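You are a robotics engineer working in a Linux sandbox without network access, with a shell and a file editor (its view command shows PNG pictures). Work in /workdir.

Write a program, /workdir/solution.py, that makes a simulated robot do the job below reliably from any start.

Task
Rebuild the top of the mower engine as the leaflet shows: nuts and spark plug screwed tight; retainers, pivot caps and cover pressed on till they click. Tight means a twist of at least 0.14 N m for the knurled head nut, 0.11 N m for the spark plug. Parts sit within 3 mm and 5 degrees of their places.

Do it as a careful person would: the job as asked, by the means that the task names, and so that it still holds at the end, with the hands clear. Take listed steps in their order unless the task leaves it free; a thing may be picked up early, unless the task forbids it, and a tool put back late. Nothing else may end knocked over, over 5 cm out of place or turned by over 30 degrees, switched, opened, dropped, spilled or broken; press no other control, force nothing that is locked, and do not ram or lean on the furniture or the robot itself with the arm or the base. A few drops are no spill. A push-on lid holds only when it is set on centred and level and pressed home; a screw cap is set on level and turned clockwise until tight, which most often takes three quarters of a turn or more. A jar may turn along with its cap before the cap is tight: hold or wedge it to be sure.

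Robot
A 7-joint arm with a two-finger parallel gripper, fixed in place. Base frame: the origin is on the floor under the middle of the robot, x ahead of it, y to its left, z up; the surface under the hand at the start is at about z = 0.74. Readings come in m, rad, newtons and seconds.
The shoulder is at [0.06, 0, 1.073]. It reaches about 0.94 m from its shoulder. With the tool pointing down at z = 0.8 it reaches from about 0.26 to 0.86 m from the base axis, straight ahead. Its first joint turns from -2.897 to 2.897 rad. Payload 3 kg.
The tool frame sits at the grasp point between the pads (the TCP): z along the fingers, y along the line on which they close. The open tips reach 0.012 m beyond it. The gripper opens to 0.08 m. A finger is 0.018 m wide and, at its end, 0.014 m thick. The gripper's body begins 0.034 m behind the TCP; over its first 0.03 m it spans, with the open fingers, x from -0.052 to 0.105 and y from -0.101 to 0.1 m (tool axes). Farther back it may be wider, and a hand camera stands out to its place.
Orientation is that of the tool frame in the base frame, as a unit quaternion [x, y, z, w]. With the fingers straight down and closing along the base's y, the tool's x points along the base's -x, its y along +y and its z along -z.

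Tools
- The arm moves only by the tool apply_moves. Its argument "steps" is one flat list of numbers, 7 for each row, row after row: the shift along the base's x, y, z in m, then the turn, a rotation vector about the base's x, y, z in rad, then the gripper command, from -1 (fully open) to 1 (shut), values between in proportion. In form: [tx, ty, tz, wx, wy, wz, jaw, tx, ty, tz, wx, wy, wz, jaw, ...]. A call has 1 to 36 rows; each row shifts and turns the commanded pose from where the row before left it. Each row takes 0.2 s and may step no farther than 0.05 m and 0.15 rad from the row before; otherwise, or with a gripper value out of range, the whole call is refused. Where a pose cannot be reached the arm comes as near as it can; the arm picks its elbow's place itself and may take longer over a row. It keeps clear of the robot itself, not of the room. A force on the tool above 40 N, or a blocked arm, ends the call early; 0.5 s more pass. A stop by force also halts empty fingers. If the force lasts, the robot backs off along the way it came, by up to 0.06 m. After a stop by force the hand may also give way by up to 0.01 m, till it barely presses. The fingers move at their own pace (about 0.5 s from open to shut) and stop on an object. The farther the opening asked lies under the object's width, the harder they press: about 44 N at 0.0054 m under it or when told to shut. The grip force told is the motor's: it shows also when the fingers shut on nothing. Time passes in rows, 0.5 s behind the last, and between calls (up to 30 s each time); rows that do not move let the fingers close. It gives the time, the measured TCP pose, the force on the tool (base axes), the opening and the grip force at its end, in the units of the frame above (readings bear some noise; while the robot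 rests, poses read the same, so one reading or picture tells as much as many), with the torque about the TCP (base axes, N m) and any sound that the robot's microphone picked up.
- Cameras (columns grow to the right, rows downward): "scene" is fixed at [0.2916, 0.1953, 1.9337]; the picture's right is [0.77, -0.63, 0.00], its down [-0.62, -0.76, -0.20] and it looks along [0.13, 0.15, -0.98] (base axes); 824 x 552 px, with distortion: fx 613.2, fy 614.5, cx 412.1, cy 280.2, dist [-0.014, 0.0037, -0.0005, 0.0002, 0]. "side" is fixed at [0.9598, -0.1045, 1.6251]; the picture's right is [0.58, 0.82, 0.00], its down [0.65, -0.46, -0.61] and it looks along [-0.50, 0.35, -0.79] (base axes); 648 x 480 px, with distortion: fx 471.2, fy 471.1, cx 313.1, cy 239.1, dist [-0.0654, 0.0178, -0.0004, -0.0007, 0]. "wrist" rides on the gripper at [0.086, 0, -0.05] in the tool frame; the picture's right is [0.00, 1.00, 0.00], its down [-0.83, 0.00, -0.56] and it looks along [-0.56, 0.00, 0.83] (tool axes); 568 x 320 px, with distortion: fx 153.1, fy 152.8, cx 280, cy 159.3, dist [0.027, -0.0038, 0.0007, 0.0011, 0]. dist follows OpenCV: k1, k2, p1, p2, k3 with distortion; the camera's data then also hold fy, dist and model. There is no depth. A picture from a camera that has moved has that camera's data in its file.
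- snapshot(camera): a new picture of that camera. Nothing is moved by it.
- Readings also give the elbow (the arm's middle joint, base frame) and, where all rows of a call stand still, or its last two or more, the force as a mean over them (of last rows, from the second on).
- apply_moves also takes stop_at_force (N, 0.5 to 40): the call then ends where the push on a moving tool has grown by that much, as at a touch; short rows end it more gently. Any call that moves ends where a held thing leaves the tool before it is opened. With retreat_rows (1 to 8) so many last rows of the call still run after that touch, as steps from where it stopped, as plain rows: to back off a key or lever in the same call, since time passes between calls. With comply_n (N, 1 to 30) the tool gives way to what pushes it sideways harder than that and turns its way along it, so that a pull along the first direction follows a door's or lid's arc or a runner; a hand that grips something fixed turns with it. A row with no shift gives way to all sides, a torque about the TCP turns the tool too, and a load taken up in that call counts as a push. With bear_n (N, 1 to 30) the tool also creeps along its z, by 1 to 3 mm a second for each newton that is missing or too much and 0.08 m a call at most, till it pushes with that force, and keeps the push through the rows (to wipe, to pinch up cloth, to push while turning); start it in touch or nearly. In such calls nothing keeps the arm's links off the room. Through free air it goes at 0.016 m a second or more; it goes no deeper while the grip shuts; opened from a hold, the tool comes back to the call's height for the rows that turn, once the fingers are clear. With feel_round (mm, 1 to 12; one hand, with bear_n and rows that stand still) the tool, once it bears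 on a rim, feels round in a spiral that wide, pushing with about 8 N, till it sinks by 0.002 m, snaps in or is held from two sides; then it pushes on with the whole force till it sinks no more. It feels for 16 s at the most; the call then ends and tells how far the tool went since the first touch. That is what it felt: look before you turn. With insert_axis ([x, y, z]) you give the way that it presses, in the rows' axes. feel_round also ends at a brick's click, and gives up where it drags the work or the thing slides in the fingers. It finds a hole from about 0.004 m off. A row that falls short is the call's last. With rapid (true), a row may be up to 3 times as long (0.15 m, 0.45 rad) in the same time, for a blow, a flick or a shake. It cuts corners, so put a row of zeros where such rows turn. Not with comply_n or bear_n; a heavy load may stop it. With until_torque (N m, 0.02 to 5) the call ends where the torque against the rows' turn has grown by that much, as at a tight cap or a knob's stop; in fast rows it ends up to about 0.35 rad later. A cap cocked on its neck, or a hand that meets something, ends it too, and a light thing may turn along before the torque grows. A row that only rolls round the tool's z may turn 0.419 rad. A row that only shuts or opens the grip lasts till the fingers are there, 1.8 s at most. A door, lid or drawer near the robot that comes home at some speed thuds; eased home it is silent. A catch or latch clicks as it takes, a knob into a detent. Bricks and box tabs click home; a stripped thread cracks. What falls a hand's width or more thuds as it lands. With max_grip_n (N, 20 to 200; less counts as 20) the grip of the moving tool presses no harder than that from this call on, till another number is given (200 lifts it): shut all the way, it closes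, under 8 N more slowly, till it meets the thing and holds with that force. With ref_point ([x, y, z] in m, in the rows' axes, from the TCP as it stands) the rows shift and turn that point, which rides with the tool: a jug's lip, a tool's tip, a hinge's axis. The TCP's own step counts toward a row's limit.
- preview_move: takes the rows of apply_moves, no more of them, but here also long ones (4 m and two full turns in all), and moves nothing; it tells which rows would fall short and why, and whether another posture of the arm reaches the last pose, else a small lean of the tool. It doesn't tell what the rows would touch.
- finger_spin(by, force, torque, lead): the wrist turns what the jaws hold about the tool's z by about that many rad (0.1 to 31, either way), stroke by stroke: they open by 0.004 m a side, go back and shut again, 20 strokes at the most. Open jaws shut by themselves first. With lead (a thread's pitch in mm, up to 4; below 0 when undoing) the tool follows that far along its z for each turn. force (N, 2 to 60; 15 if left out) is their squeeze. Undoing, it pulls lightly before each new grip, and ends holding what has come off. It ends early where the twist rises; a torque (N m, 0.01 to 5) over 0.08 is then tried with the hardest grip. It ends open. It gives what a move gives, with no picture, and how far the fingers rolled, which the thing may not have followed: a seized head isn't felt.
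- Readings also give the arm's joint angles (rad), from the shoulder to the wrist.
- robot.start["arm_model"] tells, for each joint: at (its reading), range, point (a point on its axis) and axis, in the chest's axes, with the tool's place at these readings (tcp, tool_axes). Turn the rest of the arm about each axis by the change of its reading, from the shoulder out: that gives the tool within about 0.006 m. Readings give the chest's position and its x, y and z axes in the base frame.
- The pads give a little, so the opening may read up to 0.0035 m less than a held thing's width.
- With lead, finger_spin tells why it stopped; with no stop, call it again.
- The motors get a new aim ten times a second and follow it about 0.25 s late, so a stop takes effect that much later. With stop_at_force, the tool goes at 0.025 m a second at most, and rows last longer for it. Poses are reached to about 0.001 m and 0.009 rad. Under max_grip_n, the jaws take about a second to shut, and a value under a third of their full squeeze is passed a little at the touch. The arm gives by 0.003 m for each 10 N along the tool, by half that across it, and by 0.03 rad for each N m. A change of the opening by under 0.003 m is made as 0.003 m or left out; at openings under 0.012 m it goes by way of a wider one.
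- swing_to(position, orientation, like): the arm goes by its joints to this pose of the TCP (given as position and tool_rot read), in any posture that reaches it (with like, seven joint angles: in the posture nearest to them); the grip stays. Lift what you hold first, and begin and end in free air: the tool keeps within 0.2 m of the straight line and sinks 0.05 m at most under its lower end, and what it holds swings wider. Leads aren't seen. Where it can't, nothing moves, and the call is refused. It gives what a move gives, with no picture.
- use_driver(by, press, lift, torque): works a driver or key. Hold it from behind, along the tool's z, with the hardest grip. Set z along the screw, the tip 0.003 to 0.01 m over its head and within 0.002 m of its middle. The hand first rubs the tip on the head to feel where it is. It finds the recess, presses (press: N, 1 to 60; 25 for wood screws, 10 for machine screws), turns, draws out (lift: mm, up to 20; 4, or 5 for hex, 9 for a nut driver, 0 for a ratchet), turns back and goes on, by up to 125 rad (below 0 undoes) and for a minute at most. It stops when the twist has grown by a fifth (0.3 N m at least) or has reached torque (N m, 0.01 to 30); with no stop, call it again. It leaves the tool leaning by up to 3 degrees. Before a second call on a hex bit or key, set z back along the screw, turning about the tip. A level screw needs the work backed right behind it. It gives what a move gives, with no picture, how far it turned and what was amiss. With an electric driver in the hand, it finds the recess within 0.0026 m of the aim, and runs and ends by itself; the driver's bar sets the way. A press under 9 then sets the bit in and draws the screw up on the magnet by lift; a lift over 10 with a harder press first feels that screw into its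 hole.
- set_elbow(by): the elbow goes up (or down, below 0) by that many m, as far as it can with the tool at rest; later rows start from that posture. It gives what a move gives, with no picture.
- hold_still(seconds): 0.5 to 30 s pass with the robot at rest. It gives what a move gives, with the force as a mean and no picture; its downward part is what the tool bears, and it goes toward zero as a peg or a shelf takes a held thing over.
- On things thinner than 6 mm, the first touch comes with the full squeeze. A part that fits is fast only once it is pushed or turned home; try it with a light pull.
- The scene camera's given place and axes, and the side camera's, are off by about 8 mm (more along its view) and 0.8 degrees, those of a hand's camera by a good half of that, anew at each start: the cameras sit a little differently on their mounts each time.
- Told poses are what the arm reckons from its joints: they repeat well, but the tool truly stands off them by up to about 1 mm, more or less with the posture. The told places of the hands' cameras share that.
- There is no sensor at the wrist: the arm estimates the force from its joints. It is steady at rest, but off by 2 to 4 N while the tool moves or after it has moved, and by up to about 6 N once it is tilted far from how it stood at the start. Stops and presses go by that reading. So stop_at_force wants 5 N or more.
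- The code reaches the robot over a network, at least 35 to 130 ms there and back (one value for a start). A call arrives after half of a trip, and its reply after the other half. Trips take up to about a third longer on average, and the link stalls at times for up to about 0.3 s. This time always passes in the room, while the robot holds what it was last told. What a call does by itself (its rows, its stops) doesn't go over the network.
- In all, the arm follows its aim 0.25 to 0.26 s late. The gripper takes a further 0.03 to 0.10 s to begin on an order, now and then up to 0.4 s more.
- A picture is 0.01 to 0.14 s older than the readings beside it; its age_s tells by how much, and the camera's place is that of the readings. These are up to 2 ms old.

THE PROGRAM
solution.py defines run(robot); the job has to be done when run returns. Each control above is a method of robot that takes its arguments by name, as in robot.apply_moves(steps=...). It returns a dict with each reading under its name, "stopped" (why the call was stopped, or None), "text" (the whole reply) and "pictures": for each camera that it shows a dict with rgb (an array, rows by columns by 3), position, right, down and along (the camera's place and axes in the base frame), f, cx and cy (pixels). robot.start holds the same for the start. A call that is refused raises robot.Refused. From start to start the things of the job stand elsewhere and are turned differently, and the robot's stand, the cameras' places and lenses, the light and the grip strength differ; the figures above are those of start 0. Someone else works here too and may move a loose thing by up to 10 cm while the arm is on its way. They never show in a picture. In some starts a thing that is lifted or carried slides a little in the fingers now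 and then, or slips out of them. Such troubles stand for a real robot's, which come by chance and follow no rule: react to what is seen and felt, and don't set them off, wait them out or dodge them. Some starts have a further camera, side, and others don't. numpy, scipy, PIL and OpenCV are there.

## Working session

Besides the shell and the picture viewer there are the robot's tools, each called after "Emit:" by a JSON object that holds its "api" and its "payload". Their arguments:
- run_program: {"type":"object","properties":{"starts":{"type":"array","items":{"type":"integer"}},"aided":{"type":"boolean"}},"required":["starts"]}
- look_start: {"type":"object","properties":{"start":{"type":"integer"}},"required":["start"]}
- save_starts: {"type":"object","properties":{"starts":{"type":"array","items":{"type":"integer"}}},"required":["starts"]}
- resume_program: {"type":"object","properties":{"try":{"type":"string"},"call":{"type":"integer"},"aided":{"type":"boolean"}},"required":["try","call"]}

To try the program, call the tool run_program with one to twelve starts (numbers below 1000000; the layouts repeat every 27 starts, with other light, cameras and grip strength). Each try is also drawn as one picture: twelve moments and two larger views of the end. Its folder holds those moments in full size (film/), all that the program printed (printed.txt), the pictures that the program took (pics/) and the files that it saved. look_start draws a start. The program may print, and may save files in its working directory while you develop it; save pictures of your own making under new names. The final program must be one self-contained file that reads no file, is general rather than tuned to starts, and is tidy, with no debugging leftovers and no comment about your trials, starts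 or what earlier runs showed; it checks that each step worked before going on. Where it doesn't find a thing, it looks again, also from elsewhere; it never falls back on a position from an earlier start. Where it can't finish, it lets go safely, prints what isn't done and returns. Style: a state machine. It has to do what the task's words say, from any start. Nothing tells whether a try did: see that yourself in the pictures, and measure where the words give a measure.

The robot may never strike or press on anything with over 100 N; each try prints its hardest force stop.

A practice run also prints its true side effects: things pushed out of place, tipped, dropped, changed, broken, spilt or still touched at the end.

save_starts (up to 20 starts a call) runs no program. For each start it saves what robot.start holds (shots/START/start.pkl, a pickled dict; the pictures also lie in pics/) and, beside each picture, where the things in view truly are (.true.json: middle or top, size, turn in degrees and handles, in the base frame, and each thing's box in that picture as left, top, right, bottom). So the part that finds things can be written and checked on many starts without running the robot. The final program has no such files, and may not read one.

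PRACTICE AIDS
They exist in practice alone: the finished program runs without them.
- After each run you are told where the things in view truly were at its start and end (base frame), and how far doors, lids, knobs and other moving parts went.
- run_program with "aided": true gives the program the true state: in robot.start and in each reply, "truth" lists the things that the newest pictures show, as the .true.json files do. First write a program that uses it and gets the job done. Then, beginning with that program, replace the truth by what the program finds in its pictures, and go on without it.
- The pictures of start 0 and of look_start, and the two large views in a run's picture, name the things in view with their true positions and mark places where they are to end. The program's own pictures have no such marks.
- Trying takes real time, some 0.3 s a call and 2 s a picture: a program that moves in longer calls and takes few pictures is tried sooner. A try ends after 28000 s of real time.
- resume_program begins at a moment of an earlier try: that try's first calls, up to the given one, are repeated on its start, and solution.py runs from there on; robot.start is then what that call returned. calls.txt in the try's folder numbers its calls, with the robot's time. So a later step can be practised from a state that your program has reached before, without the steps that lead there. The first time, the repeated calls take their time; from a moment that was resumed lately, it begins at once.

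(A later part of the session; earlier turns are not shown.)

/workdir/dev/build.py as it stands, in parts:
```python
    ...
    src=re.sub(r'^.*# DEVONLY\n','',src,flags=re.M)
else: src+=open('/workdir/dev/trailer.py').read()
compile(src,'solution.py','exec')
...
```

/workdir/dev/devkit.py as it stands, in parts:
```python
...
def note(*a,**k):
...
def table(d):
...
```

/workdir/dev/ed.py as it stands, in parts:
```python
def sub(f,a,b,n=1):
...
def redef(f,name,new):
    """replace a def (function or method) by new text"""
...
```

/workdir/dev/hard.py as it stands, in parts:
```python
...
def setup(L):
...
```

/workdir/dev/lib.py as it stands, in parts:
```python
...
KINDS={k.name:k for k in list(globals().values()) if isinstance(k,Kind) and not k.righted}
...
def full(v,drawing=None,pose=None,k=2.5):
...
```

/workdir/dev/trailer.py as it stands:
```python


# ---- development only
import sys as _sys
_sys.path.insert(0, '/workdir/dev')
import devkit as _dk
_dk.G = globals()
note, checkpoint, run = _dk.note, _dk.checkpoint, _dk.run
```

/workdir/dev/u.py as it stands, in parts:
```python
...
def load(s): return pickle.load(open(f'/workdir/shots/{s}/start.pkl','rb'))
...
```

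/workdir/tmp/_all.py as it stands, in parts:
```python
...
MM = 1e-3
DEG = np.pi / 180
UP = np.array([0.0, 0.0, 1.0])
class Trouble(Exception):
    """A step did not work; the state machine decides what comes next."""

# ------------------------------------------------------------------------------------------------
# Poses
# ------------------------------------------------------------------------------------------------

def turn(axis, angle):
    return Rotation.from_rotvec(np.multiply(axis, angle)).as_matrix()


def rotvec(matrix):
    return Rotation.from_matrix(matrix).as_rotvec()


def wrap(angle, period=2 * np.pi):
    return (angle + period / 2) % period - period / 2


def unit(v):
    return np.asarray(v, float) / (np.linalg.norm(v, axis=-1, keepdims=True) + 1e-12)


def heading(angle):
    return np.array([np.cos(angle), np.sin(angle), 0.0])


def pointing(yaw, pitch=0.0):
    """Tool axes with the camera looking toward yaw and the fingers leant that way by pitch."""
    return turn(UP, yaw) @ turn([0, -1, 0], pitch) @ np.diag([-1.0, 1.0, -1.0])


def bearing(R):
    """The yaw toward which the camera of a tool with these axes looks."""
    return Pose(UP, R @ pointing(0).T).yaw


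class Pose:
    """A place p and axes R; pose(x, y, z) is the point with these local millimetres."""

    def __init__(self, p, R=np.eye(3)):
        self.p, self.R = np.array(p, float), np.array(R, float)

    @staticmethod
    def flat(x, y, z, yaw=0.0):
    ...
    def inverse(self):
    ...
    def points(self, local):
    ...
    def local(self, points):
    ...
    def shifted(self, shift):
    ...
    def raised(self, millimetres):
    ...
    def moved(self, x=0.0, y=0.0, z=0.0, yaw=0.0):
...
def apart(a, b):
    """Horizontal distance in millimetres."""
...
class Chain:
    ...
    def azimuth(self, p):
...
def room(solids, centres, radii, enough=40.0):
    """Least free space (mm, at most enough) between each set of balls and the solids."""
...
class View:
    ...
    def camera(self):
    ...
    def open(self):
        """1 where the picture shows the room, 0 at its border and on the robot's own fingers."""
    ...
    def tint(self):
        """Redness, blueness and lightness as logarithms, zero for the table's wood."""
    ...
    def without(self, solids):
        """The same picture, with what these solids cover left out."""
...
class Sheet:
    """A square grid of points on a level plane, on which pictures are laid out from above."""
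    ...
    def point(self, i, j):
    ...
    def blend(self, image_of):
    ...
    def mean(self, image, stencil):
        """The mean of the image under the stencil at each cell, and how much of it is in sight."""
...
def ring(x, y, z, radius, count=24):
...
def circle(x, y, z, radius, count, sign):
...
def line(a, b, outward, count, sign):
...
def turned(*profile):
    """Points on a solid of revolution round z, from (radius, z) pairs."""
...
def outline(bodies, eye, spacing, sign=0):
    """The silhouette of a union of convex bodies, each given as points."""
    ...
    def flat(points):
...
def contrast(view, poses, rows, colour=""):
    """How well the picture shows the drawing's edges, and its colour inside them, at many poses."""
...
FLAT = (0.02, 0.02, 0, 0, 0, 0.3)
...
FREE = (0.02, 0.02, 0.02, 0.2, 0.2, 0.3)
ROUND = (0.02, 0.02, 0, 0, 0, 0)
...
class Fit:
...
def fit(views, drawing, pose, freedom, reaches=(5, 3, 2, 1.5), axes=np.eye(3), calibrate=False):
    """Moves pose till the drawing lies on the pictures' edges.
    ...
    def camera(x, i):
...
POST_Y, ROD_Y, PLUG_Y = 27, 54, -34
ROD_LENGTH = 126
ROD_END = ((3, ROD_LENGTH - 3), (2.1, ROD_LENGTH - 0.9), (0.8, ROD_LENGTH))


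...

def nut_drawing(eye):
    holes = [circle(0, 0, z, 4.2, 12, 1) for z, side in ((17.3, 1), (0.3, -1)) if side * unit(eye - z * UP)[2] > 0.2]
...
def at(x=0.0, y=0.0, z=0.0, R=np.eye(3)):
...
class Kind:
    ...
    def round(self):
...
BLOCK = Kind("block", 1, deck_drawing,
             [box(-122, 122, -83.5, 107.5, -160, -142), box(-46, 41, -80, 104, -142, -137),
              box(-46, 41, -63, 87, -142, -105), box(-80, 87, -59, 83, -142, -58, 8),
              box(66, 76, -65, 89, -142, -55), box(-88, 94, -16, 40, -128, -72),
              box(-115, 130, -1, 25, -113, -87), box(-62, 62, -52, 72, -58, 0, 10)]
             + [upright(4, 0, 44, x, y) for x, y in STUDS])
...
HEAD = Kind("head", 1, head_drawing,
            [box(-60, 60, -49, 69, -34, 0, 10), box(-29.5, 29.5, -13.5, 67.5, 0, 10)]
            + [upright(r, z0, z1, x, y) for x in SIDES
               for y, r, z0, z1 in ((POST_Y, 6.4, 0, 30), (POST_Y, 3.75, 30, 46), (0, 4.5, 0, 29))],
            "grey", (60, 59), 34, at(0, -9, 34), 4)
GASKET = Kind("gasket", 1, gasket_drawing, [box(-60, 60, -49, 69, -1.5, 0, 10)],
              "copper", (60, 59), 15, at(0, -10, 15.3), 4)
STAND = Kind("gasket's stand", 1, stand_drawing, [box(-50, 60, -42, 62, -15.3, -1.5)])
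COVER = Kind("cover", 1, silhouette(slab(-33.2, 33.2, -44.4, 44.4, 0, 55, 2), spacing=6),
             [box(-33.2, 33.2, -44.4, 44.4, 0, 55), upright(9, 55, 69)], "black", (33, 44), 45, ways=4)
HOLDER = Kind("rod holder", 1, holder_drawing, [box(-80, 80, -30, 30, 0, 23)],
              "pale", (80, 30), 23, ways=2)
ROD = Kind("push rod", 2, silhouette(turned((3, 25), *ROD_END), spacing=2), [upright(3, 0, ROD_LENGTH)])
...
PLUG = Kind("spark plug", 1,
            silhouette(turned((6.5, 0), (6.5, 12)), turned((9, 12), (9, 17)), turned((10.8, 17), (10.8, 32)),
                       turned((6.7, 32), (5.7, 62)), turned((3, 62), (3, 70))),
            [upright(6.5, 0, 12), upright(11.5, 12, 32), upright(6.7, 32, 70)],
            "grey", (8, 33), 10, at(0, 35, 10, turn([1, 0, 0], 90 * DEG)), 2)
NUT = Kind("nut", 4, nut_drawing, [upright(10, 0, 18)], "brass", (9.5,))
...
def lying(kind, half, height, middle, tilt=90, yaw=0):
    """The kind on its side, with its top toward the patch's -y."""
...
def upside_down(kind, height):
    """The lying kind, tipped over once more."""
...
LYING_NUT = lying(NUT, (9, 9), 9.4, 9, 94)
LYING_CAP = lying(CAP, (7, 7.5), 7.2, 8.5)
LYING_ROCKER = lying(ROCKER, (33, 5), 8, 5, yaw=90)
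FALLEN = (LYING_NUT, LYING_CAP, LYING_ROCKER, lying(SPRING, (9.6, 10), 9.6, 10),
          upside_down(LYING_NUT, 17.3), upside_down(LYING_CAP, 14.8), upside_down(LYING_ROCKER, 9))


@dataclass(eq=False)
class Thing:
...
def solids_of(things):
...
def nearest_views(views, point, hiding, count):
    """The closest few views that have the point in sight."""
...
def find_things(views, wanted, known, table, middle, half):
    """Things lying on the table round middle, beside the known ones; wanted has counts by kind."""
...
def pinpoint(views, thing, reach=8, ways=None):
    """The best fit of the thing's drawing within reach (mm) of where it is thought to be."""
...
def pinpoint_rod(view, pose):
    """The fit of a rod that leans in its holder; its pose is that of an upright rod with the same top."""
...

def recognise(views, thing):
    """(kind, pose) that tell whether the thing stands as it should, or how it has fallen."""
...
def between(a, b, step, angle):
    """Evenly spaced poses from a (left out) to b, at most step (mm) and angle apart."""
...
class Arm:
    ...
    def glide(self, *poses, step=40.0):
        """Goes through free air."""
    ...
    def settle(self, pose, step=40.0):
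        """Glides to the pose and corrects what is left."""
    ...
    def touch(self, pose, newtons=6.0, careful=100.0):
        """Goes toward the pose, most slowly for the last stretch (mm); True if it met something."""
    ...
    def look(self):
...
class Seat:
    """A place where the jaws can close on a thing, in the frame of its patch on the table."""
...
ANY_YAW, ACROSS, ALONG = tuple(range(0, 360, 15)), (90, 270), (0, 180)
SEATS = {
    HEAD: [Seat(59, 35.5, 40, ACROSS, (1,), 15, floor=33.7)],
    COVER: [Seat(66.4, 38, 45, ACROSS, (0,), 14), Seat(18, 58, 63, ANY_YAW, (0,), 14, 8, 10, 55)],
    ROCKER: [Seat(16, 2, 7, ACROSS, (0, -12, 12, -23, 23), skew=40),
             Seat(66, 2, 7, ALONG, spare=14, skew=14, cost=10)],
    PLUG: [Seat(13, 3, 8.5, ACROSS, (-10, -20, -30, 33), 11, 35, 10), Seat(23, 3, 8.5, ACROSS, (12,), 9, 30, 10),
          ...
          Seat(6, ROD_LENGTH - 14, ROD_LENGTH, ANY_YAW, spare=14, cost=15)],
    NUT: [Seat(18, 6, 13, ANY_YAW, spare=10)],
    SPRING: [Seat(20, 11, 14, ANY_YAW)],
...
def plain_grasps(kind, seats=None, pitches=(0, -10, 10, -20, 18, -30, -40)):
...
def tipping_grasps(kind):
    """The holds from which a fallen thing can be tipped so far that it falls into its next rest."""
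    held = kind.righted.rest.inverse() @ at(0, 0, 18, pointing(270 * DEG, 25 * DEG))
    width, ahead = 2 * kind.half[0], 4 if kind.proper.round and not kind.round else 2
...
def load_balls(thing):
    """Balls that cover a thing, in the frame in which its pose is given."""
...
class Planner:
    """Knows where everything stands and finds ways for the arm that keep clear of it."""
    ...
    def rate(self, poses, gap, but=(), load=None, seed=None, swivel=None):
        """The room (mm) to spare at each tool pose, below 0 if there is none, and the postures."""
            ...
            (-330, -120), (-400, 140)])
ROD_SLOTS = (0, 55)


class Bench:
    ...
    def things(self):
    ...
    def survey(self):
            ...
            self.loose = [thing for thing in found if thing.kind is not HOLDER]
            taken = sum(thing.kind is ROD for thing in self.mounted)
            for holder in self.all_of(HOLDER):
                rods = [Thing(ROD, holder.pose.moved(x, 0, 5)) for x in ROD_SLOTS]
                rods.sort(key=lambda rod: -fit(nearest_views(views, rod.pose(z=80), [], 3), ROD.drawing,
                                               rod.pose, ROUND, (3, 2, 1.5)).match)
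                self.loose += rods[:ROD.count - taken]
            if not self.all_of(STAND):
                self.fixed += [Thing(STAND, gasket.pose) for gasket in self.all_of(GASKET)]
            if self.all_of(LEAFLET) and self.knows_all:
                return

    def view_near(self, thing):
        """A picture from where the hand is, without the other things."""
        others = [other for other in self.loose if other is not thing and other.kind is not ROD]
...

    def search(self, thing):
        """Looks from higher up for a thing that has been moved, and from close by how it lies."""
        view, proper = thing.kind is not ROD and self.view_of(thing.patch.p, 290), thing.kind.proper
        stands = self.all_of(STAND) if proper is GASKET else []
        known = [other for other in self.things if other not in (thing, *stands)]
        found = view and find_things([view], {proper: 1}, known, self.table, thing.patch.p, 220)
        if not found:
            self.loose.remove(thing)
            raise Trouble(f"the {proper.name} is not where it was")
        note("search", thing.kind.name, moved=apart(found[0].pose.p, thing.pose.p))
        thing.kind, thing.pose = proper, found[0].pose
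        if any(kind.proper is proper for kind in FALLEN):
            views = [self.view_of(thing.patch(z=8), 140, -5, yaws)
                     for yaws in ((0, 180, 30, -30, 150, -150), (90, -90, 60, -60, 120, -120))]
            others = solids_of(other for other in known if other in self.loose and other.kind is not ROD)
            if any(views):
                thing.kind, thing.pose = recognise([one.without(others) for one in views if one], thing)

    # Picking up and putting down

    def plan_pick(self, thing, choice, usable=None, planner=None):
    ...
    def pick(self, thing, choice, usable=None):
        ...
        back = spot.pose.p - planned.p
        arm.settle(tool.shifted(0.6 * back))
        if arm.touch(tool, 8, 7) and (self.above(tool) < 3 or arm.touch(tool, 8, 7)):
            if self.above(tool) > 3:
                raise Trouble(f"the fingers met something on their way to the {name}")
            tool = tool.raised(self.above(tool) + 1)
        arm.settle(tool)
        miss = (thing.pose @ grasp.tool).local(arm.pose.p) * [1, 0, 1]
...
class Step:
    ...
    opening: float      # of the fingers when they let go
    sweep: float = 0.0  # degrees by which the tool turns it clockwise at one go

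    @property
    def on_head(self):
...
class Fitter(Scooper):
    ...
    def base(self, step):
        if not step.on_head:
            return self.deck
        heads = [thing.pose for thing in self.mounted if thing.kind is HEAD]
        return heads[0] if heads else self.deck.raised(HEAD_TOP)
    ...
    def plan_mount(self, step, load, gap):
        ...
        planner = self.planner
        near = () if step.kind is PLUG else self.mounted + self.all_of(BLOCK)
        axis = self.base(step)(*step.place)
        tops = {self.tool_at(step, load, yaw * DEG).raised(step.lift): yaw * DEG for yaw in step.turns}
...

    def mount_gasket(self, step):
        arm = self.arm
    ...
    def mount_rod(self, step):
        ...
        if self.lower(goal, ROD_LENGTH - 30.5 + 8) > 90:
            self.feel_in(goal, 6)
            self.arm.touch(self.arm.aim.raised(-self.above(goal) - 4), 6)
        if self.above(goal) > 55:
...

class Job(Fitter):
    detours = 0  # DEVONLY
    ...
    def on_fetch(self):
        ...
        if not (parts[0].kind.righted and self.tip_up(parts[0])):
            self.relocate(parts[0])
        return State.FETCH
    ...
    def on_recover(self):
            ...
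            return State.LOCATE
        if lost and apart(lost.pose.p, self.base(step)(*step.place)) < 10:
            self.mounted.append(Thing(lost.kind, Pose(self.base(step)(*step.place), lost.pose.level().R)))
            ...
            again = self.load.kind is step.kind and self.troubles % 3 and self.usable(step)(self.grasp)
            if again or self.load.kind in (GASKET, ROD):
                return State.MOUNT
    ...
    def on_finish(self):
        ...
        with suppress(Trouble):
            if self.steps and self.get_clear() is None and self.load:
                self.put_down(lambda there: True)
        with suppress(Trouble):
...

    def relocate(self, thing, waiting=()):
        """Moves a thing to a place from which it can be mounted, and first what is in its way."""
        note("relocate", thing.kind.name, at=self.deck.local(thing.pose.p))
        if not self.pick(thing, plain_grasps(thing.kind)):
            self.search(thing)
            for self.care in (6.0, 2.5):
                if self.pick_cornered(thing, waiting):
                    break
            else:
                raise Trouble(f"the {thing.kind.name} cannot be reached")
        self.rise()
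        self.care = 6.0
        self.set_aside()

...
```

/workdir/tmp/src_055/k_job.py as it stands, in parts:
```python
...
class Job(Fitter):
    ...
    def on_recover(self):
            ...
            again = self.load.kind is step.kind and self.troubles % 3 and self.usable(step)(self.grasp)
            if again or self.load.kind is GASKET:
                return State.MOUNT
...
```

View /workdir/tmp/a.png

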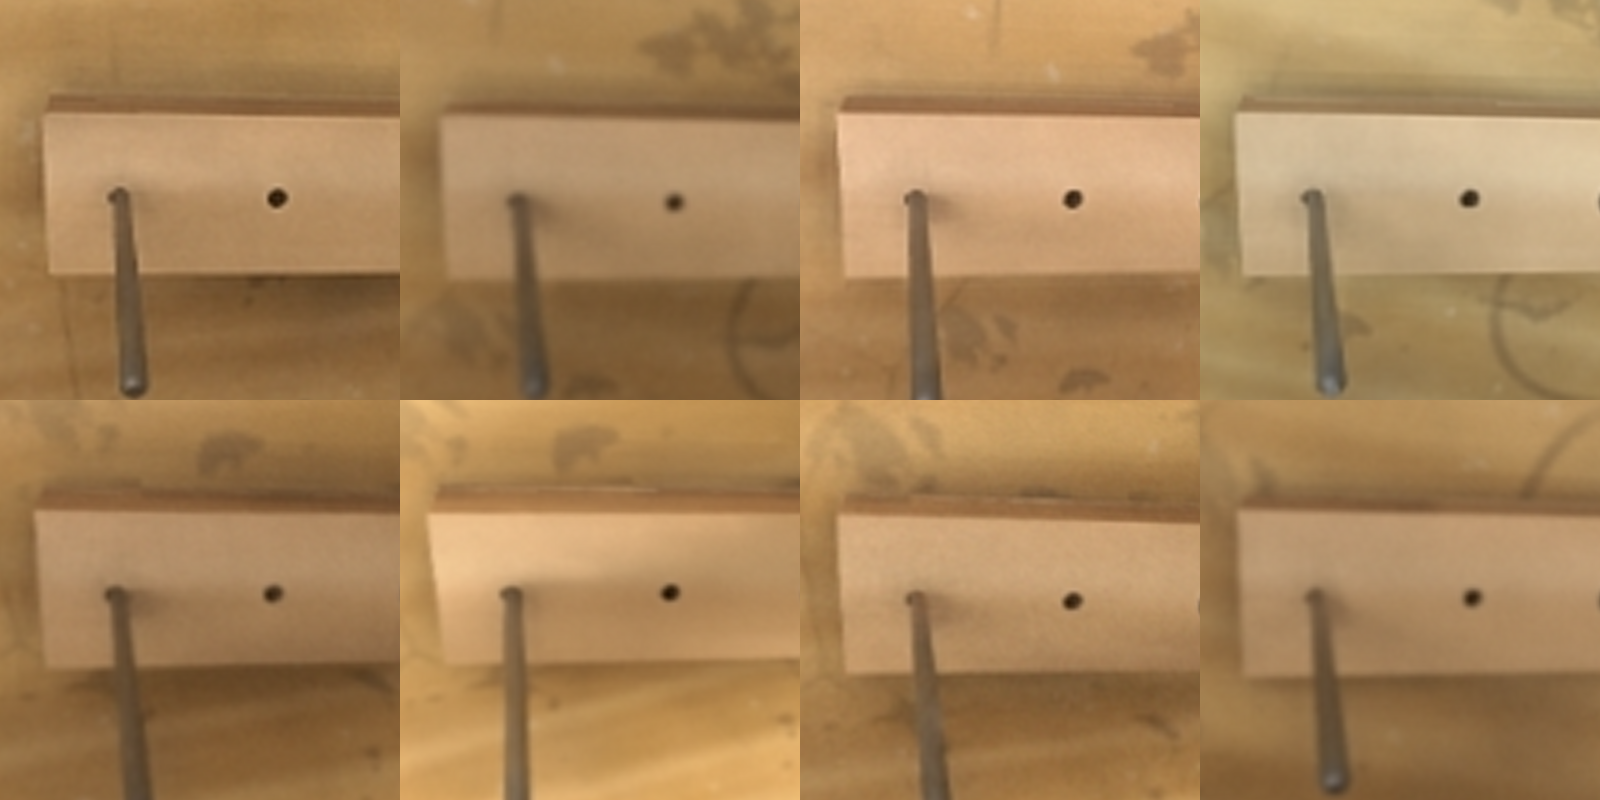

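```bash
cd /workdir && cp -r src tmp/src_057 && cat > tmp/e1.py <<'E'
import sys; sys.path.insert(0,'/workdir/dev')
from ed import *
# parts
sub('e','''def nut_drawing(eye):''','''def whole_rod_drawing(eye):
    rows = outline([turned(*ROD_END, *[(radius, ROD_LENGTH - z) for radius, z in ROD_END])], eye, 0.7)
    return rows[(abs(rows[:, 2] - ROD_LENGTH / 2) > ROD_LENGTH / 2 - 3) | (np.arange(len(rows)) % 6 == 0)]


def nut_drawing(eye):''')
sub('e','''          upside_down(LYING_NUT, 17.3), upside_down(LYING_CAP, 14.8), upside_down(LYING_ROCKER, 9))
''','''          upside_down(LYING_NUT, 17.3), upside_down(LYING_CAP, 14.8), upside_down(LYING_ROCKER, 9))
LYING_ROD = replace(lying(ROD, (3, 63), 3, 63), drawing=whole_rod_drawing, colour="black")
''')
sub('e','''ROD_LENGTH = 126
''','''ROD_LENGTH = 126
ROD_SLOTS = (0, 55)     # x of the holder's two holes for the rods
''')
sub('i','''ROD_SLOTS = (0, 55)
''','')
sub('f','''def recognise(views, thing):''','''def streaks(views, known, table, middle, half):
    """Yields patches on the table round middle that look like a lying rod, the clearest first."""
    sheet = Sheet(views, np.r_[middle[:2], table.top + 3 * MM], half, 2.0, solids_of(known))
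    steel = sheet.blend(lambda view: view.tint[..., 1] - view.tint[..., 2])
    allowed, offsets = table.margin(sheet.points) > 8, sheet.offsets(64)
    best, best_yaw = np.zeros_like(steel), np.zeros_like(steel)
    for yaw in np.arange(0, 180, 2.5) * DEG:
        x, y, _ = np.moveaxis(offsets @ turn(UP, yaw), -1, 0)
        (core, seen), (left, _), (right, _) = (sheet.mean(steel, (abs(y) < 62) & (abs(x - side) < 1.8))
                                               for side in (0, 7, -7))
        score = (core - np.maximum(left, right)) * np.sqrt(seen * (seen > 0.5)) * allowed
        best_yaw[score > best] = yaw
        best = np.maximum(best, score)
    for _ in range(4):
        cell = np.unravel_index(best.argmax(), best.shape)
        if best[cell] > 0.15:
            note("streak", score=best[cell])
            yield Pose.flat(*sheet.point(*cell)[:2], table.top, best_yaw[cell])
        cv2.circle(best, (int(cell[1]), int(cell[0])), int(50 / sheet.step), 0, -1)


def pinpoint_lying_rod(views, patch):
    """The fit of a rod near a patch; it may lie flat, or with an end or all of it on something."""
    fits = []
    for low, high in [(0, 0), (23, 23)] + [ends for end in (14, 28, 42) for ends in ((0, end), (end, 0))]:
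        slope = turn([1, 0, 0], np.arcsin((high - low) / ROD_LENGTH))
        slewed = [patch.moved(yaw=slew * DEG) @ at(z=(low + high) / 2, R=slope) @ LYING_ROD.rest
                  for slew in np.arange(-12, 12.1, 1.5)]
        pose = slewed[len(slewed) // 2]
        rows = [whole_rod_drawing(pose.local(view.camera.p)) for view in views]

        def best(poses):
            return poses[np.argmax(sum(contrast(view, poses, edges) for view, edges in zip(views, rows)))]

        pose = best([one.shifted(patch.R[:, 0] * x * MM) for one in slewed for x in np.arange(-24, 25, 1.5)])
        pose = best([pose.moved(z=z) for z in range(-40, 41)])
        fits.append(fit(views, whole_rod_drawing, pose, FREE if low + high else FLAT, (6, 4, 3, 2, 1.5)))
    note("lying rod", match=np.array([found.match for found in fits]))
    return max(fits, key=lambda found: found.match + 0.05 * (found is fits[0]))


def recognise(views, thing):''')
# grasps
sub('h','''    NUT: [Seat(18, 6, 13, ANY_YAW, spare=10)],''','''    LYING_ROD: [Seat(6, 1, 5, ACROSS, (0, -25, 25, -50, 50), 14, 25, floor=-0.9)],
    NUT: [Seat(18, 6, 13, ANY_YAW, spare=10)],''')
sub('h','''    held = kind.righted.rest.inverse() @ at(0, 0, 18,''','''    if kind is LYING_ROD:
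        seat, = SEATS[kind]
        holds = [(seat.grasp(kind, -48, 270 * DEG, -pitch * DEG), pitch) for pitch in (35, 25, 42, 15)]
        ends = [kind.rest.inverse().moved(yaw=yaw) @ kind.rest for yaw in (0, np.pi)]
        return [replace(hold, tool=end @ hold.tool, cost=abs(pitch - 35)) for hold, pitch in holds for end in ends]
    held = kind.righted.rest.inverse() @ at(0, 0, 18,''')
# bench
sub('i','''            taken = sum(thing.kind is ROD for thing in self.mounted)
            for holder in self.all_of(HOLDER):
                rods = [Thing(ROD, holder.pose.moved(x, 0, 5)) for x in ROD_SLOTS]
                rods.sort(key=lambda rod: -fit(nearest_views(views, rod.pose(z=80), [], 3), ROD.drawing,
                                               rod.pose, ROUND, (3, 2, 1.5)).match)
                self.loose += rods[:ROD.count - taken]
            if not self.all_of(STAND):
                self.fixed += [Thing(STAND, gasket.pose) for gasket in self.all_of(GASKET)]
''','''            if not self.all_of(STAND):
                self.fixed += [Thing(STAND, gasket.pose) for gasket in self.all_of(GASKET)]
            if self.all_of(HOLDER):
                missing = ROD.count - len(self.all_of(ROD))
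                for rod in itertools.islice(self.find_rods(views, self.deck.p, 720), missing):
                    self.loose.append(rod)
''')
redef('i','view_near','''
    def view_holder(self):
        """A picture of the rod holder, by which it is measured anew."""
        holder, = self.all_of(HOLDER)
        view = self.view_of(holder.pose(20, 0, 40), 280, -5, (0, 180, 60, -60))
        found = view and fit([view], holder_drawing, holder.pose, FLAT)
        note("holder", match=found.match, seen=found.seen, moved=holder.pose.local(found.pose.p)) if found else None
        if not found or found.match < 0.6:
            raise Trouble("the rod holder is not where it was")
        holder.pose = found.pose
        return view

    def free_slots(self):
        """The poses in the holder in which no rod is known to stand."""
        slots = [holder.pose.moved(x, 0, 5) for holder in self.all_of(HOLDER) for x in ROD_SLOTS]
        return [slot for slot in slots
                if all(apart(slot.p, thing.pose.p) > 25 for thing in self.loose if thing.kind is ROD)]

    def find_rods(self, views, middle, half):
        """Yields the rods that are not known yet: first those in the holder, then those lying about."""
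        view = self.view_holder()
        for slot in self.free_slots():
            found = pinpoint_rod(view, slot)
            note("slot", match=found.match, seen=found.seen, lean=slot.local(found.pose.p))
            if found.match > 0.6:
                yield Thing(ROD, found.pose)
        known = [thing for thing in self.things if thing.kind is not HOLDER]
        for patch in streaks(views, known, self.table, middle, half):
            across = (patch.yaw - self.chain.azimuth(patch.p)) / DEG
            near = [self.view_of(patch(z=10), 180, -10, across + side + np.array([0, 30, -30])) for side in (0, 180)]
            near = [one.without(solids_of(thing for thing in known if thing in self.loose)) for one in near if one]
            found = near and pinpoint_lying_rod(near, patch)
            if found and found.match > 0.7:
                yield Thing(LYING_ROD, found.pose)

    def view_near(self, thing):
        """A picture from where the hand is, without the other things."""
        others = [other for other in self.loose if other is not thing and other.kind is not ROD]
        held = [Thing(self.load.kind, self.arm.pose @ self.load.pose)] if self.load else []
        return self.arm.look().without(solids_of(others + held))
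''')
redef('i','search','''
    def search(self, thing):
        """Looks from higher up for a thing that has been moved, and from close by how it lies."""
        view, proper = self.view_of(thing.patch.p, 290), thing.kind.proper
        self.loose.remove(thing)
        known = [other for other in self.things if not (other.kind is STAND and proper is GASKET)]
        found = view and next(self.find_rods([view], thing.patch.p, 260) if proper is ROD else
                              iter(find_things([view], {proper: 1}, known, self.table, thing.patch.p, 220)), None)
        if not found:
            raise Trouble(f"the {proper.name} is not where it was")
        note("search", thing.kind.name, moved=apart(found.pose.p, thing.pose.p), at=self.deck.local(found.patch.p), tilt=found.patch.tilt / DEG)
        thing.kind, thing.pose = found.kind, found.pose
        self.loose.append(thing)
        if any(kind.proper is proper for kind in FALLEN):
            views = [self.view_of(thing.patch(z=8), 140 + 110 * bool(self.load), -5, yaws)
                     for yaws in ((0, 180, 30, -30, 150, -150), (90, -90, 60, -60, 120, -120))]
            others = solids_of(other for other in known if other in self.loose and other.kind is not ROD)
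            if any(views):
                thing.kind, thing.pose = recognise([one.without(others) for one in views if one], thing)
''')
sub('i','''        arm.settle(tool.shifted(0.6 * back))
        if arm.touch''','''        arm.settle(tool.shifted(0.6 * back))
        tool, clearance = (tool.raised(-3), 0.3) if kind is LYING_ROD else (tool, 1)
        if arm.touch''')
sub('i','''            tool = tool.raised(self.above(tool) + 1)
''','''            tool = tool.raised(self.above(tool) + clearance)
''')
sub('i','''        if arm.touch(tool, 8, 7) and (self.above(tool) < 3 or arm.touch(tool, 8, 7)):
            if self.above(tool) > 3:
''','''        if arm.touch(tool, 8, 7) and (self.above(tool) < 4 or arm.touch(tool, 8, 7)):
            if self.above(thing.pose @ grasp.tool) > 3:
''')
# skills
sub('j','''    sweep: float = 0.0  # degrees by which the tool turns it clockwise at one go
''','''    sweep: float = 0.0  # degrees by which the tool turns it clockwise at one go
    frame: Pose = None  # for a place that is not on the engine
''')
sub('j','''        if not step.on_head:
            return self.deck
''','''        if step.frame or not step.on_head:
            return step.frame or self.deck
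''')
sub('j','''        near = () if step.kind is PLUG else self.mounted + self.all_of(BLOCK)
''','''        slanted = step.kind in (PLUG, ROD) and abs(load.pose.R[2, 2]) < 0.7
        near = () if slanted or step.frame else self.mounted + self.all_of(BLOCK)
''')
redef('j','mount_gasket','''
    def peck(self, goal, rim, depth, spacing):
        """Tries places round the goal till the load passes a rim and goes down to depth (mm above it)."""
        arm = self.arm
        for shift in np.vstack([ring(0, 0, 0, k * spacing, count) for k, count in enumerate((1, 6, 10, 14))]):
            there = goal.shifted(self.deck.R @ shift * MM)
            arm.settle(there.raised(np.clip(self.above(goal) + 4, rim + 4, rim + 16)), 15)
            if not arm.touch(there.raised(depth), 5) or self.above(goal) < depth + 6:
                return
            note("peck", shift=shift, above=self.above(goal), force=arm.force)
            if arm.dropped:
                raise Trouble(f"the {self.load.kind.name} slipped out of the fingers")
        raise Trouble(f"the {self.load.kind.name} does not go down into its place")

    def mount_gasket(self, step):
        arm = self.arm
        self.peck(self.line_up(step), 44, 18, 1.2)
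        thing = self.let_go(step.opening)
        thing.pose = self.deck.moved(*step.place)
        self.mounted.append(thing)
        arm.glide(self.retreat(step, arm.aim), step=4)
''')
sub('j','''            self.feel_in(goal, 6)
            self.arm.touch(self.arm.aim.raised(-self.above(goal) - 4), 6)''','''            self.feel_in(goal, 6, insert_axis=[0.0, 0.0, -1.0])
            self.arm.touch(self.arm.aim.raised(-self.above(goal) - 4), 6)''')
open('/workdir/src/jr_rods.py','w').write('''# ------------------------------------------------------------------------------------------------
# Push rods away from the engine: back into their holder, and as a rake
# ------------------------------------------------------------------------------------------------

class Raker(Fitter):
    """Stands rods in their holder, and uses one to push parts out from where no hand gets in."""

    STROKE = 20.0       # how far a part is pushed before it is looked at again
    HOVER = 32.0        # of the rod's tip between the strokes

    def stowing_step(self, load):
        """A step that stands the held rod in a free slot of the holder, or None."""
        steps = [Step(ROD, (0, 0, 0), tuple(range(0, 360, 20)), 34, 16, frame=slot) for slot in self.free_slots()]
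        return next((step for step in steps if self.plan_mount(step, load, 6)), None)

    def put_down(self, handy):
        if self.load.kind is not ROD:
            return super().put_down(handy)
        self.view_holder()
        step = self.stowing_step(self.load)
        if step is None:
            raise Trouble("the push rod cannot be brought to its holder")
        self.peck(self.line_up(step), 18, 4, 2.5)
        self.leave(step)
        self.loose.append(self.mounted.pop())
        return self.loose[-1]

    def open_bench(self):
        """A planner that knows the rods in their holder, but none of the things that can be moved."""
        rods = [thing for thing in self.loose if thing.kind is ROD] + [Thing(ROD, slot) for slot in self.free_slots()]
        return Planner(self.chain, self.level, self.fixed + self.mounted + rods)

    def stroke(self, thing, way):
        """(start, end) of the rod's tip for a push through the thing's middle, or None if it has no room."""
        middle = np.r_[thing.pose.points(thing.kind.core).mean(0)[:2], self.level + 1.5 * MM]
        track = middle - np.arange(80)[:, None] * MM * way
        free = np.min([room(thing.solids, (track + z * MM * UP)[:, None], np.array([3.0])) for z in (3, 9)], 0)
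        start, end = track[np.argmax(free > 5)], track[np.argmax(free > 0)] + self.STROKE * MM * way
        others = solids_of(other for other in self.things if other is not thing)
        rod = np.linspace(start, end, 8)[:, None] + np.arange(3, ROD_LENGTH, 6)[:, None] * MM * UP
        return (start, end) if room(others, rod, np.array([3.0])).min() > 2 else None

    def way_out(self, thing):
        """The shortest straight shift over the table after which the hand can get at the thing, or None."""
        planner, others = self.open_bench(), solids_of(other for other in self.things if other is not thing)
        grasps = plain_grasps(thing.kind, pitches=(0, -20, 18, -40))
        balls = load_balls(thing)[:, :3] * MM
        least = min(room(others, balls[None], np.zeros(1))[0] - 1, 6)
        ways = [way for way in ring(0, 0, 0, 1) if self.stroke(thing, way)]
        for distance in np.arange(20, 320, 20) * MM:
            ways = [way for way in ways if self.table.margin(thing.patch.p[None] + distance * way)[0] > 25
                    and room(others, balls + np.outer([distance, distance - 10 * MM], way)[:, None],
                             np.zeros(1)).min() > least]
            spare = [planner.rate([thing.pose.shifted(distance * way) @ grasp.tool for grasp in grasps],
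                                  [grasp.opening for grasp in grasps], swivel=0.0)[0].max() for way in ways]
            if max(spare, default=0) > 3:
                return distance * ways[np.argmax(spare)]
        return None

    def plan_stroke(self, ends, load):
        """The Spot from which the hand can come down and draw the held rod from one end to the other."""
        planner, held, (start, end) = self.planner, load.pose.inverse(), ends
        yaws = bearing(self.arm.pose.R) + np.array(sorted(range(-165, 181, 15), key=abs)) * DEG
        tops = [Pose(start, turn(UP, yaw - bearing(held.R))).raised(self.HOVER) @ held for yaw in yaws]

        def suits(top, joints):
            down = top.raised(-self.HOVER)
            path = [down, down.shifted(end - start), top.shifted(end - start)]
            return planner.passes(top, joints, path, 6) is not None

        return planner.first(tops, 6, load, suits)

    def push(self, thing, way):
        """Gives the thing one stroke with the held rod, and finds it again."""
        arm, ends = self.arm, self.stroke(thing, way)
        spot = ends and self.plan_stroke(ends, self.load)
        if not spot:
            raise Trouble(f"the {thing.kind.name} cannot be pushed")
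        self.travel(spot)
        self.measure_rod(arm.look())
        tool = arm.aim.shifted(ends[0] - (arm.aim @ self.load.pose).p)
        arm.settle(tool.raised(self.HOVER))
        if arm.touch(tool, 5, 10):
            note("rake touch", above=self.above(tool))
            if self.above(tool) > 6:
                raise Trouble(f"the push rod met something beside the {thing.kind.name}")
            tool = tool.raised(self.above(tool) + 1)
        arm.settle(tool)
        stopped = arm.touch(tool.shifted(ends[1] - ends[0]), 7)
        arm.glide(arm.aim.shifted(-4 * MM * way), arm.aim.shifted(-4 * MM * way).raised(self.HOVER), step=12)
        was = thing.pose
        thing.pose = thing.pose.shifted(0.8 * self.STROKE * MM * way)
        found = pinpoint([self.view_near(thing)], thing, 12, 1 if thing.kind.round else 12)
        note("pushed", stopped=stopped, way=way @ self.deck.R, match=found.match, seen=found.seen, moved=(found.pose.p - was.p) @ self.deck.R / MM, turned=wrap(Thing(thing.kind, found.pose).patch.yaw - thing.patch.yaw) / DEG)
        if found.match > 0.55:
            thing.pose = found.pose
        else:
            self.search(thing)

    def rake(self, thing):
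        """Pushes a small thing out of its corner with one of the rods; False if that cannot be done."""
        shift = self.way_out(thing) if thing.kind not in (HEAD, COVER, ROD) else None
        if shift is None:
            return False
        start, end = self.stroke(thing, unit(shift))

        def usable(grasp):
            return all(self.plan_stroke((start + more, end + more), Thing(ROD, grasp.held.inverse()))
                       for more in (0, shift))

        grasps = plain_grasps(ROD, SEATS[ROD][1:])
        if not any(self.pick(rod, grasps, usable) for rod in list(self.loose) if rod.kind is ROD):
            return False
        for _ in range(25):
            self.push(thing, unit(shift))
            if self.plan_pick(thing, plain_grasps(thing.kind), planner=self.open_bench()):
                break
            shift = self.way_out(thing)
            if shift is None:
                break
        self.put_down(None)
        return True


''')
sub('k','class Job(Fitter):','class Job(Raker):')
sub('k','''        if lost and apart(lost.pose.p, self.base(step)(*step.place)) < 10:''','''        if lost and lost.kind is step.kind and apart(lost.pose.p, self.base(step)(*step.place)) < 10:''')
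sub('k','''            if again or self.load.kind in (GASKET, ROD):''','''            if again or self.load.kind is GASKET:''')
sub('k','''            if self.steps and self.get_clear() is None and self.load:
''','''            if self.steps and self.get_clear() is None and self.load and self.load.kind is not GASKET:
''')
redef('k','relocate','''
    def relocate(self, thing, waiting=()):
        """Moves a thing to a place from which it can be mounted, and first what is in its way."""
        note("relocate", thing.kind.name, at=self.deck.local(thing.pose.p))
        if not self.pick(thing, plain_grasps(thing.kind)):
            self.search(thing)
            if not (self.pick_cornered(thing, waiting, 6.0) or self.pick_cornered(thing, waiting, 2.5)
                    or self.rake(thing) and self.pick_cornered(thing, waiting, 6.0)):
                raise Trouble(f"the {thing.kind.name} cannot be reached")
        self.rise()
        self.care = 6.0
        self.set_aside()
''')
redef('k','pick_cornered','''
    def pick_cornered(self, thing, waiting, care):
        """Picks a thing up by any hold, after moving the loose things that keep the hand from it."""
        choice, self.care = plain_grasps(thing.kind), care
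        if self.pick(thing, choice + self.planner.makeshift_grasps(thing)):
            return True
        others = [other for other in self.loose if other.kind is not ROD and other not in (thing, *waiting)]
        planner = Planner(self.chain, self.level, [one for one in self.things if one not in others], care)
        choice += planner.makeshift_grasps(thing)
        plan, self.care = self.plan_pick(thing, choice, planner=planner), 6.0
        if plan is None:
            return False
        grasp, spot = plan
        kept_free = self.kept_free
        self.kept_free = kept_free + self.sweep(between(spot.pose, thing.pose @ grasp.tool, 12, 0.1), grasp.opening)
        for other in [other for other in others if self.in_the_way(other.solids)]:
            self.relocate(other, (thing, *waiting))
        self.kept_free, self.care = kept_free, care
        return self.pick(thing, choice)
''')
E
python tmp/e1.py && cat dev/build.py && cat > tmp/m3.py <<'E'
import sys; sys.path.insert(0,'/workdir/dev')
from hard import *
np.set_printoptions(precision=2,suppress=True,linewidth=200)
class Tb:
    def margin(self,p): return np.full(len(p),99.)
cases=[(11,'rocker',None,None),(12,'spark plug',None,None)]+[b[:4] for h in (0,1) for b in pickle.load(open(f'/workdir/tmp/bad{h}.pkl','rb'))]
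for L,n,p,R in cases:
    job=setup(L); job.table=Tb()
    if p is None: t=max([t for t in job.loose if t.kind.name==n],key=lambda t:job.deck.local(t.pose.p)[1])
    else:
        t=Thing(KINDS[n],Pose(p,R)); job.loose=[o for o in job.loose if o.kind is ROD or apart(o.pose.p,p)>70]+[t]
    t0=time.time(); s=job.way_out(t); t1=time.time()
    out=None
    if s is not None:
        a,b=job.stroke(t,unit(s))
        def usable(g): return all(job.plan_stroke((a+m,b+m),Thing(ROD,g.held.inverse())) for m in (0,s))
        for rod in job.all_of(ROD):
            job.chain.effort=0
            try: pl=job.plan_pick(rod,plain_grasps(ROD,SEATS[ROD][1:]),usable)
            except Trouble: pl=None; print('effort')
            if pl: out=(pl[0].cost,job.chain.effort); break
    print(L,n,job.deck.local(t.patch.p)[:2].round(),None if s is None else s@job.deck.R*1e3,out,'%.1f %.1f'%(t1-t0,time.time()-t1),flush=True)
E
timeout 550 python tmp/m3.py
```

```text
import glob,sys,re
src=''.join(open(f).read() for f in sorted(glob.glob('/workdir/src/*.py')))
if 'final' in sys.argv:
    src=re.sub(r'^ *(note|checkpoint)\(.*\n','',src,flags=re.M)
    src=re.sub(r'^.*# DEVONLY\n','',src,flags=re.M)
else: src+=open('/workdir/dev/trailer.py').read()
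compile(src,'solution.py','exec')
open('/workdir/solution.py','w').write(src); print(len(src.split('\n')),'lines')
11 rocker [-22. 149.] None None 0.8 0.0
12 spark plug [307. 165.] None None 0.8 0.0
11 nut [-18. 160.] [-140.      0.23    0.  ] (25.0, 170) 2.8 1.8
11 retainer [179.  92.] [  5.14 -19.33   0.  ] (24.0, 15) 0.4 0.3
11 pivot cap [ 86. 153.] [138.43 -80.23   0.  ] (24.0, 17) 1.2 0.3
2 retainer [ 13. 174.] [115.95 -30.9    0.  ] (25.0, 221) 4.5 2.1
11 spark plug [-53. 148.] None None 0.4 0.0
2 pivot cap [ 54. 216.] [60.    0.08  0.  ] (24.0, 15) 3.7 0.3
5 pivot cap [ 54. 154.] [96.62 25.79  0.  ] None 4.5 42.3
12 pivot cap [ 71. 212.] [ 58.01 -15.33   0.  ] (24.0, 75) 3.9 1.9
2 retainer [ -2. 184.] [135.28 -36.05   0.  ] (24.0, 17) 4.7 0.3
5 spark plug [321. 121.] [-28.26  28.31   0.  ] None 1.0 15.6
9 spring [ -36. -115.] [ -9.99 -17.33   0.  ] None 0.7 15.7
26 pivot cap [370. 195.] [ 42.4  -42.45   0.  ] None 1.3 14.3
12 pivot cap [270. 180.] [-96.5  -26.21   0.  ] (30.0, 65) 1.7 8.9
11 pivot cap [ 41. 170.] [ 173.04 -100.29    0.  ] (25.0, 136) 4.2 1.5
```

```bash
cd /workdir && cat > tmp/m4.py <<'E'
import sys; sys.path.insert(0,'/workdir/dev'); sys.path.insert(0,'/workdir/tmp')
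from m1 import *
L,n=int(sys.argv[1]),sys.argv[2]
job=setup(L); t=max([t for t in job.loose if t.kind.name==n],key=lambda t:job.deck.local(t.pose.p)[1])
im=draw(job); pl=job.open_bench(); G=plain_grasps(t.kind,pitches=(0,-20,18,-40))
for dx in range(-200,201,25):
  for dy in range(-100,101,25):
    ok=[]
    for yaw in (0,45,90,135):
        patch=Pose(t.patch.p+job.deck.R@[dx,dy,0]*MM,t.patch.R).moved(yaw=yaw*DEG); pose=patch@t.kind.rest
        job.chain.effort=0
        if pl.rate([pose@g.tool for g in G],[g.opening for g in G],swivel=0.)[0].max()>2:
            a,b=[job.deck.local(patch(0,s)) for s in (-10,10)]
            cv2.line(im,(int(450+a[0]*.9),int(400-a[1]*.9)),(int(450+b[0]*.9),int(400-b[1]*.9)),(255,0,0) if yaw==0 else (200,120,200),2 if yaw==0 else 1)
cv2.imwrite(f'/workdir/tmp/m{L}.png',im[...,::-1])
E
(python tmp/m4.py 11 rocker & python tmp/m4.py 12 "spark plug"; wait); python -c "
import cv2,numpy as np
cv2.imwrite('/workdir/tmp/a.png',np.hstack([cv2.imread('/workdir/tmp/m%d.png'%L)[:550] for L in (11,12)]))"
```

```text
(no output)
```

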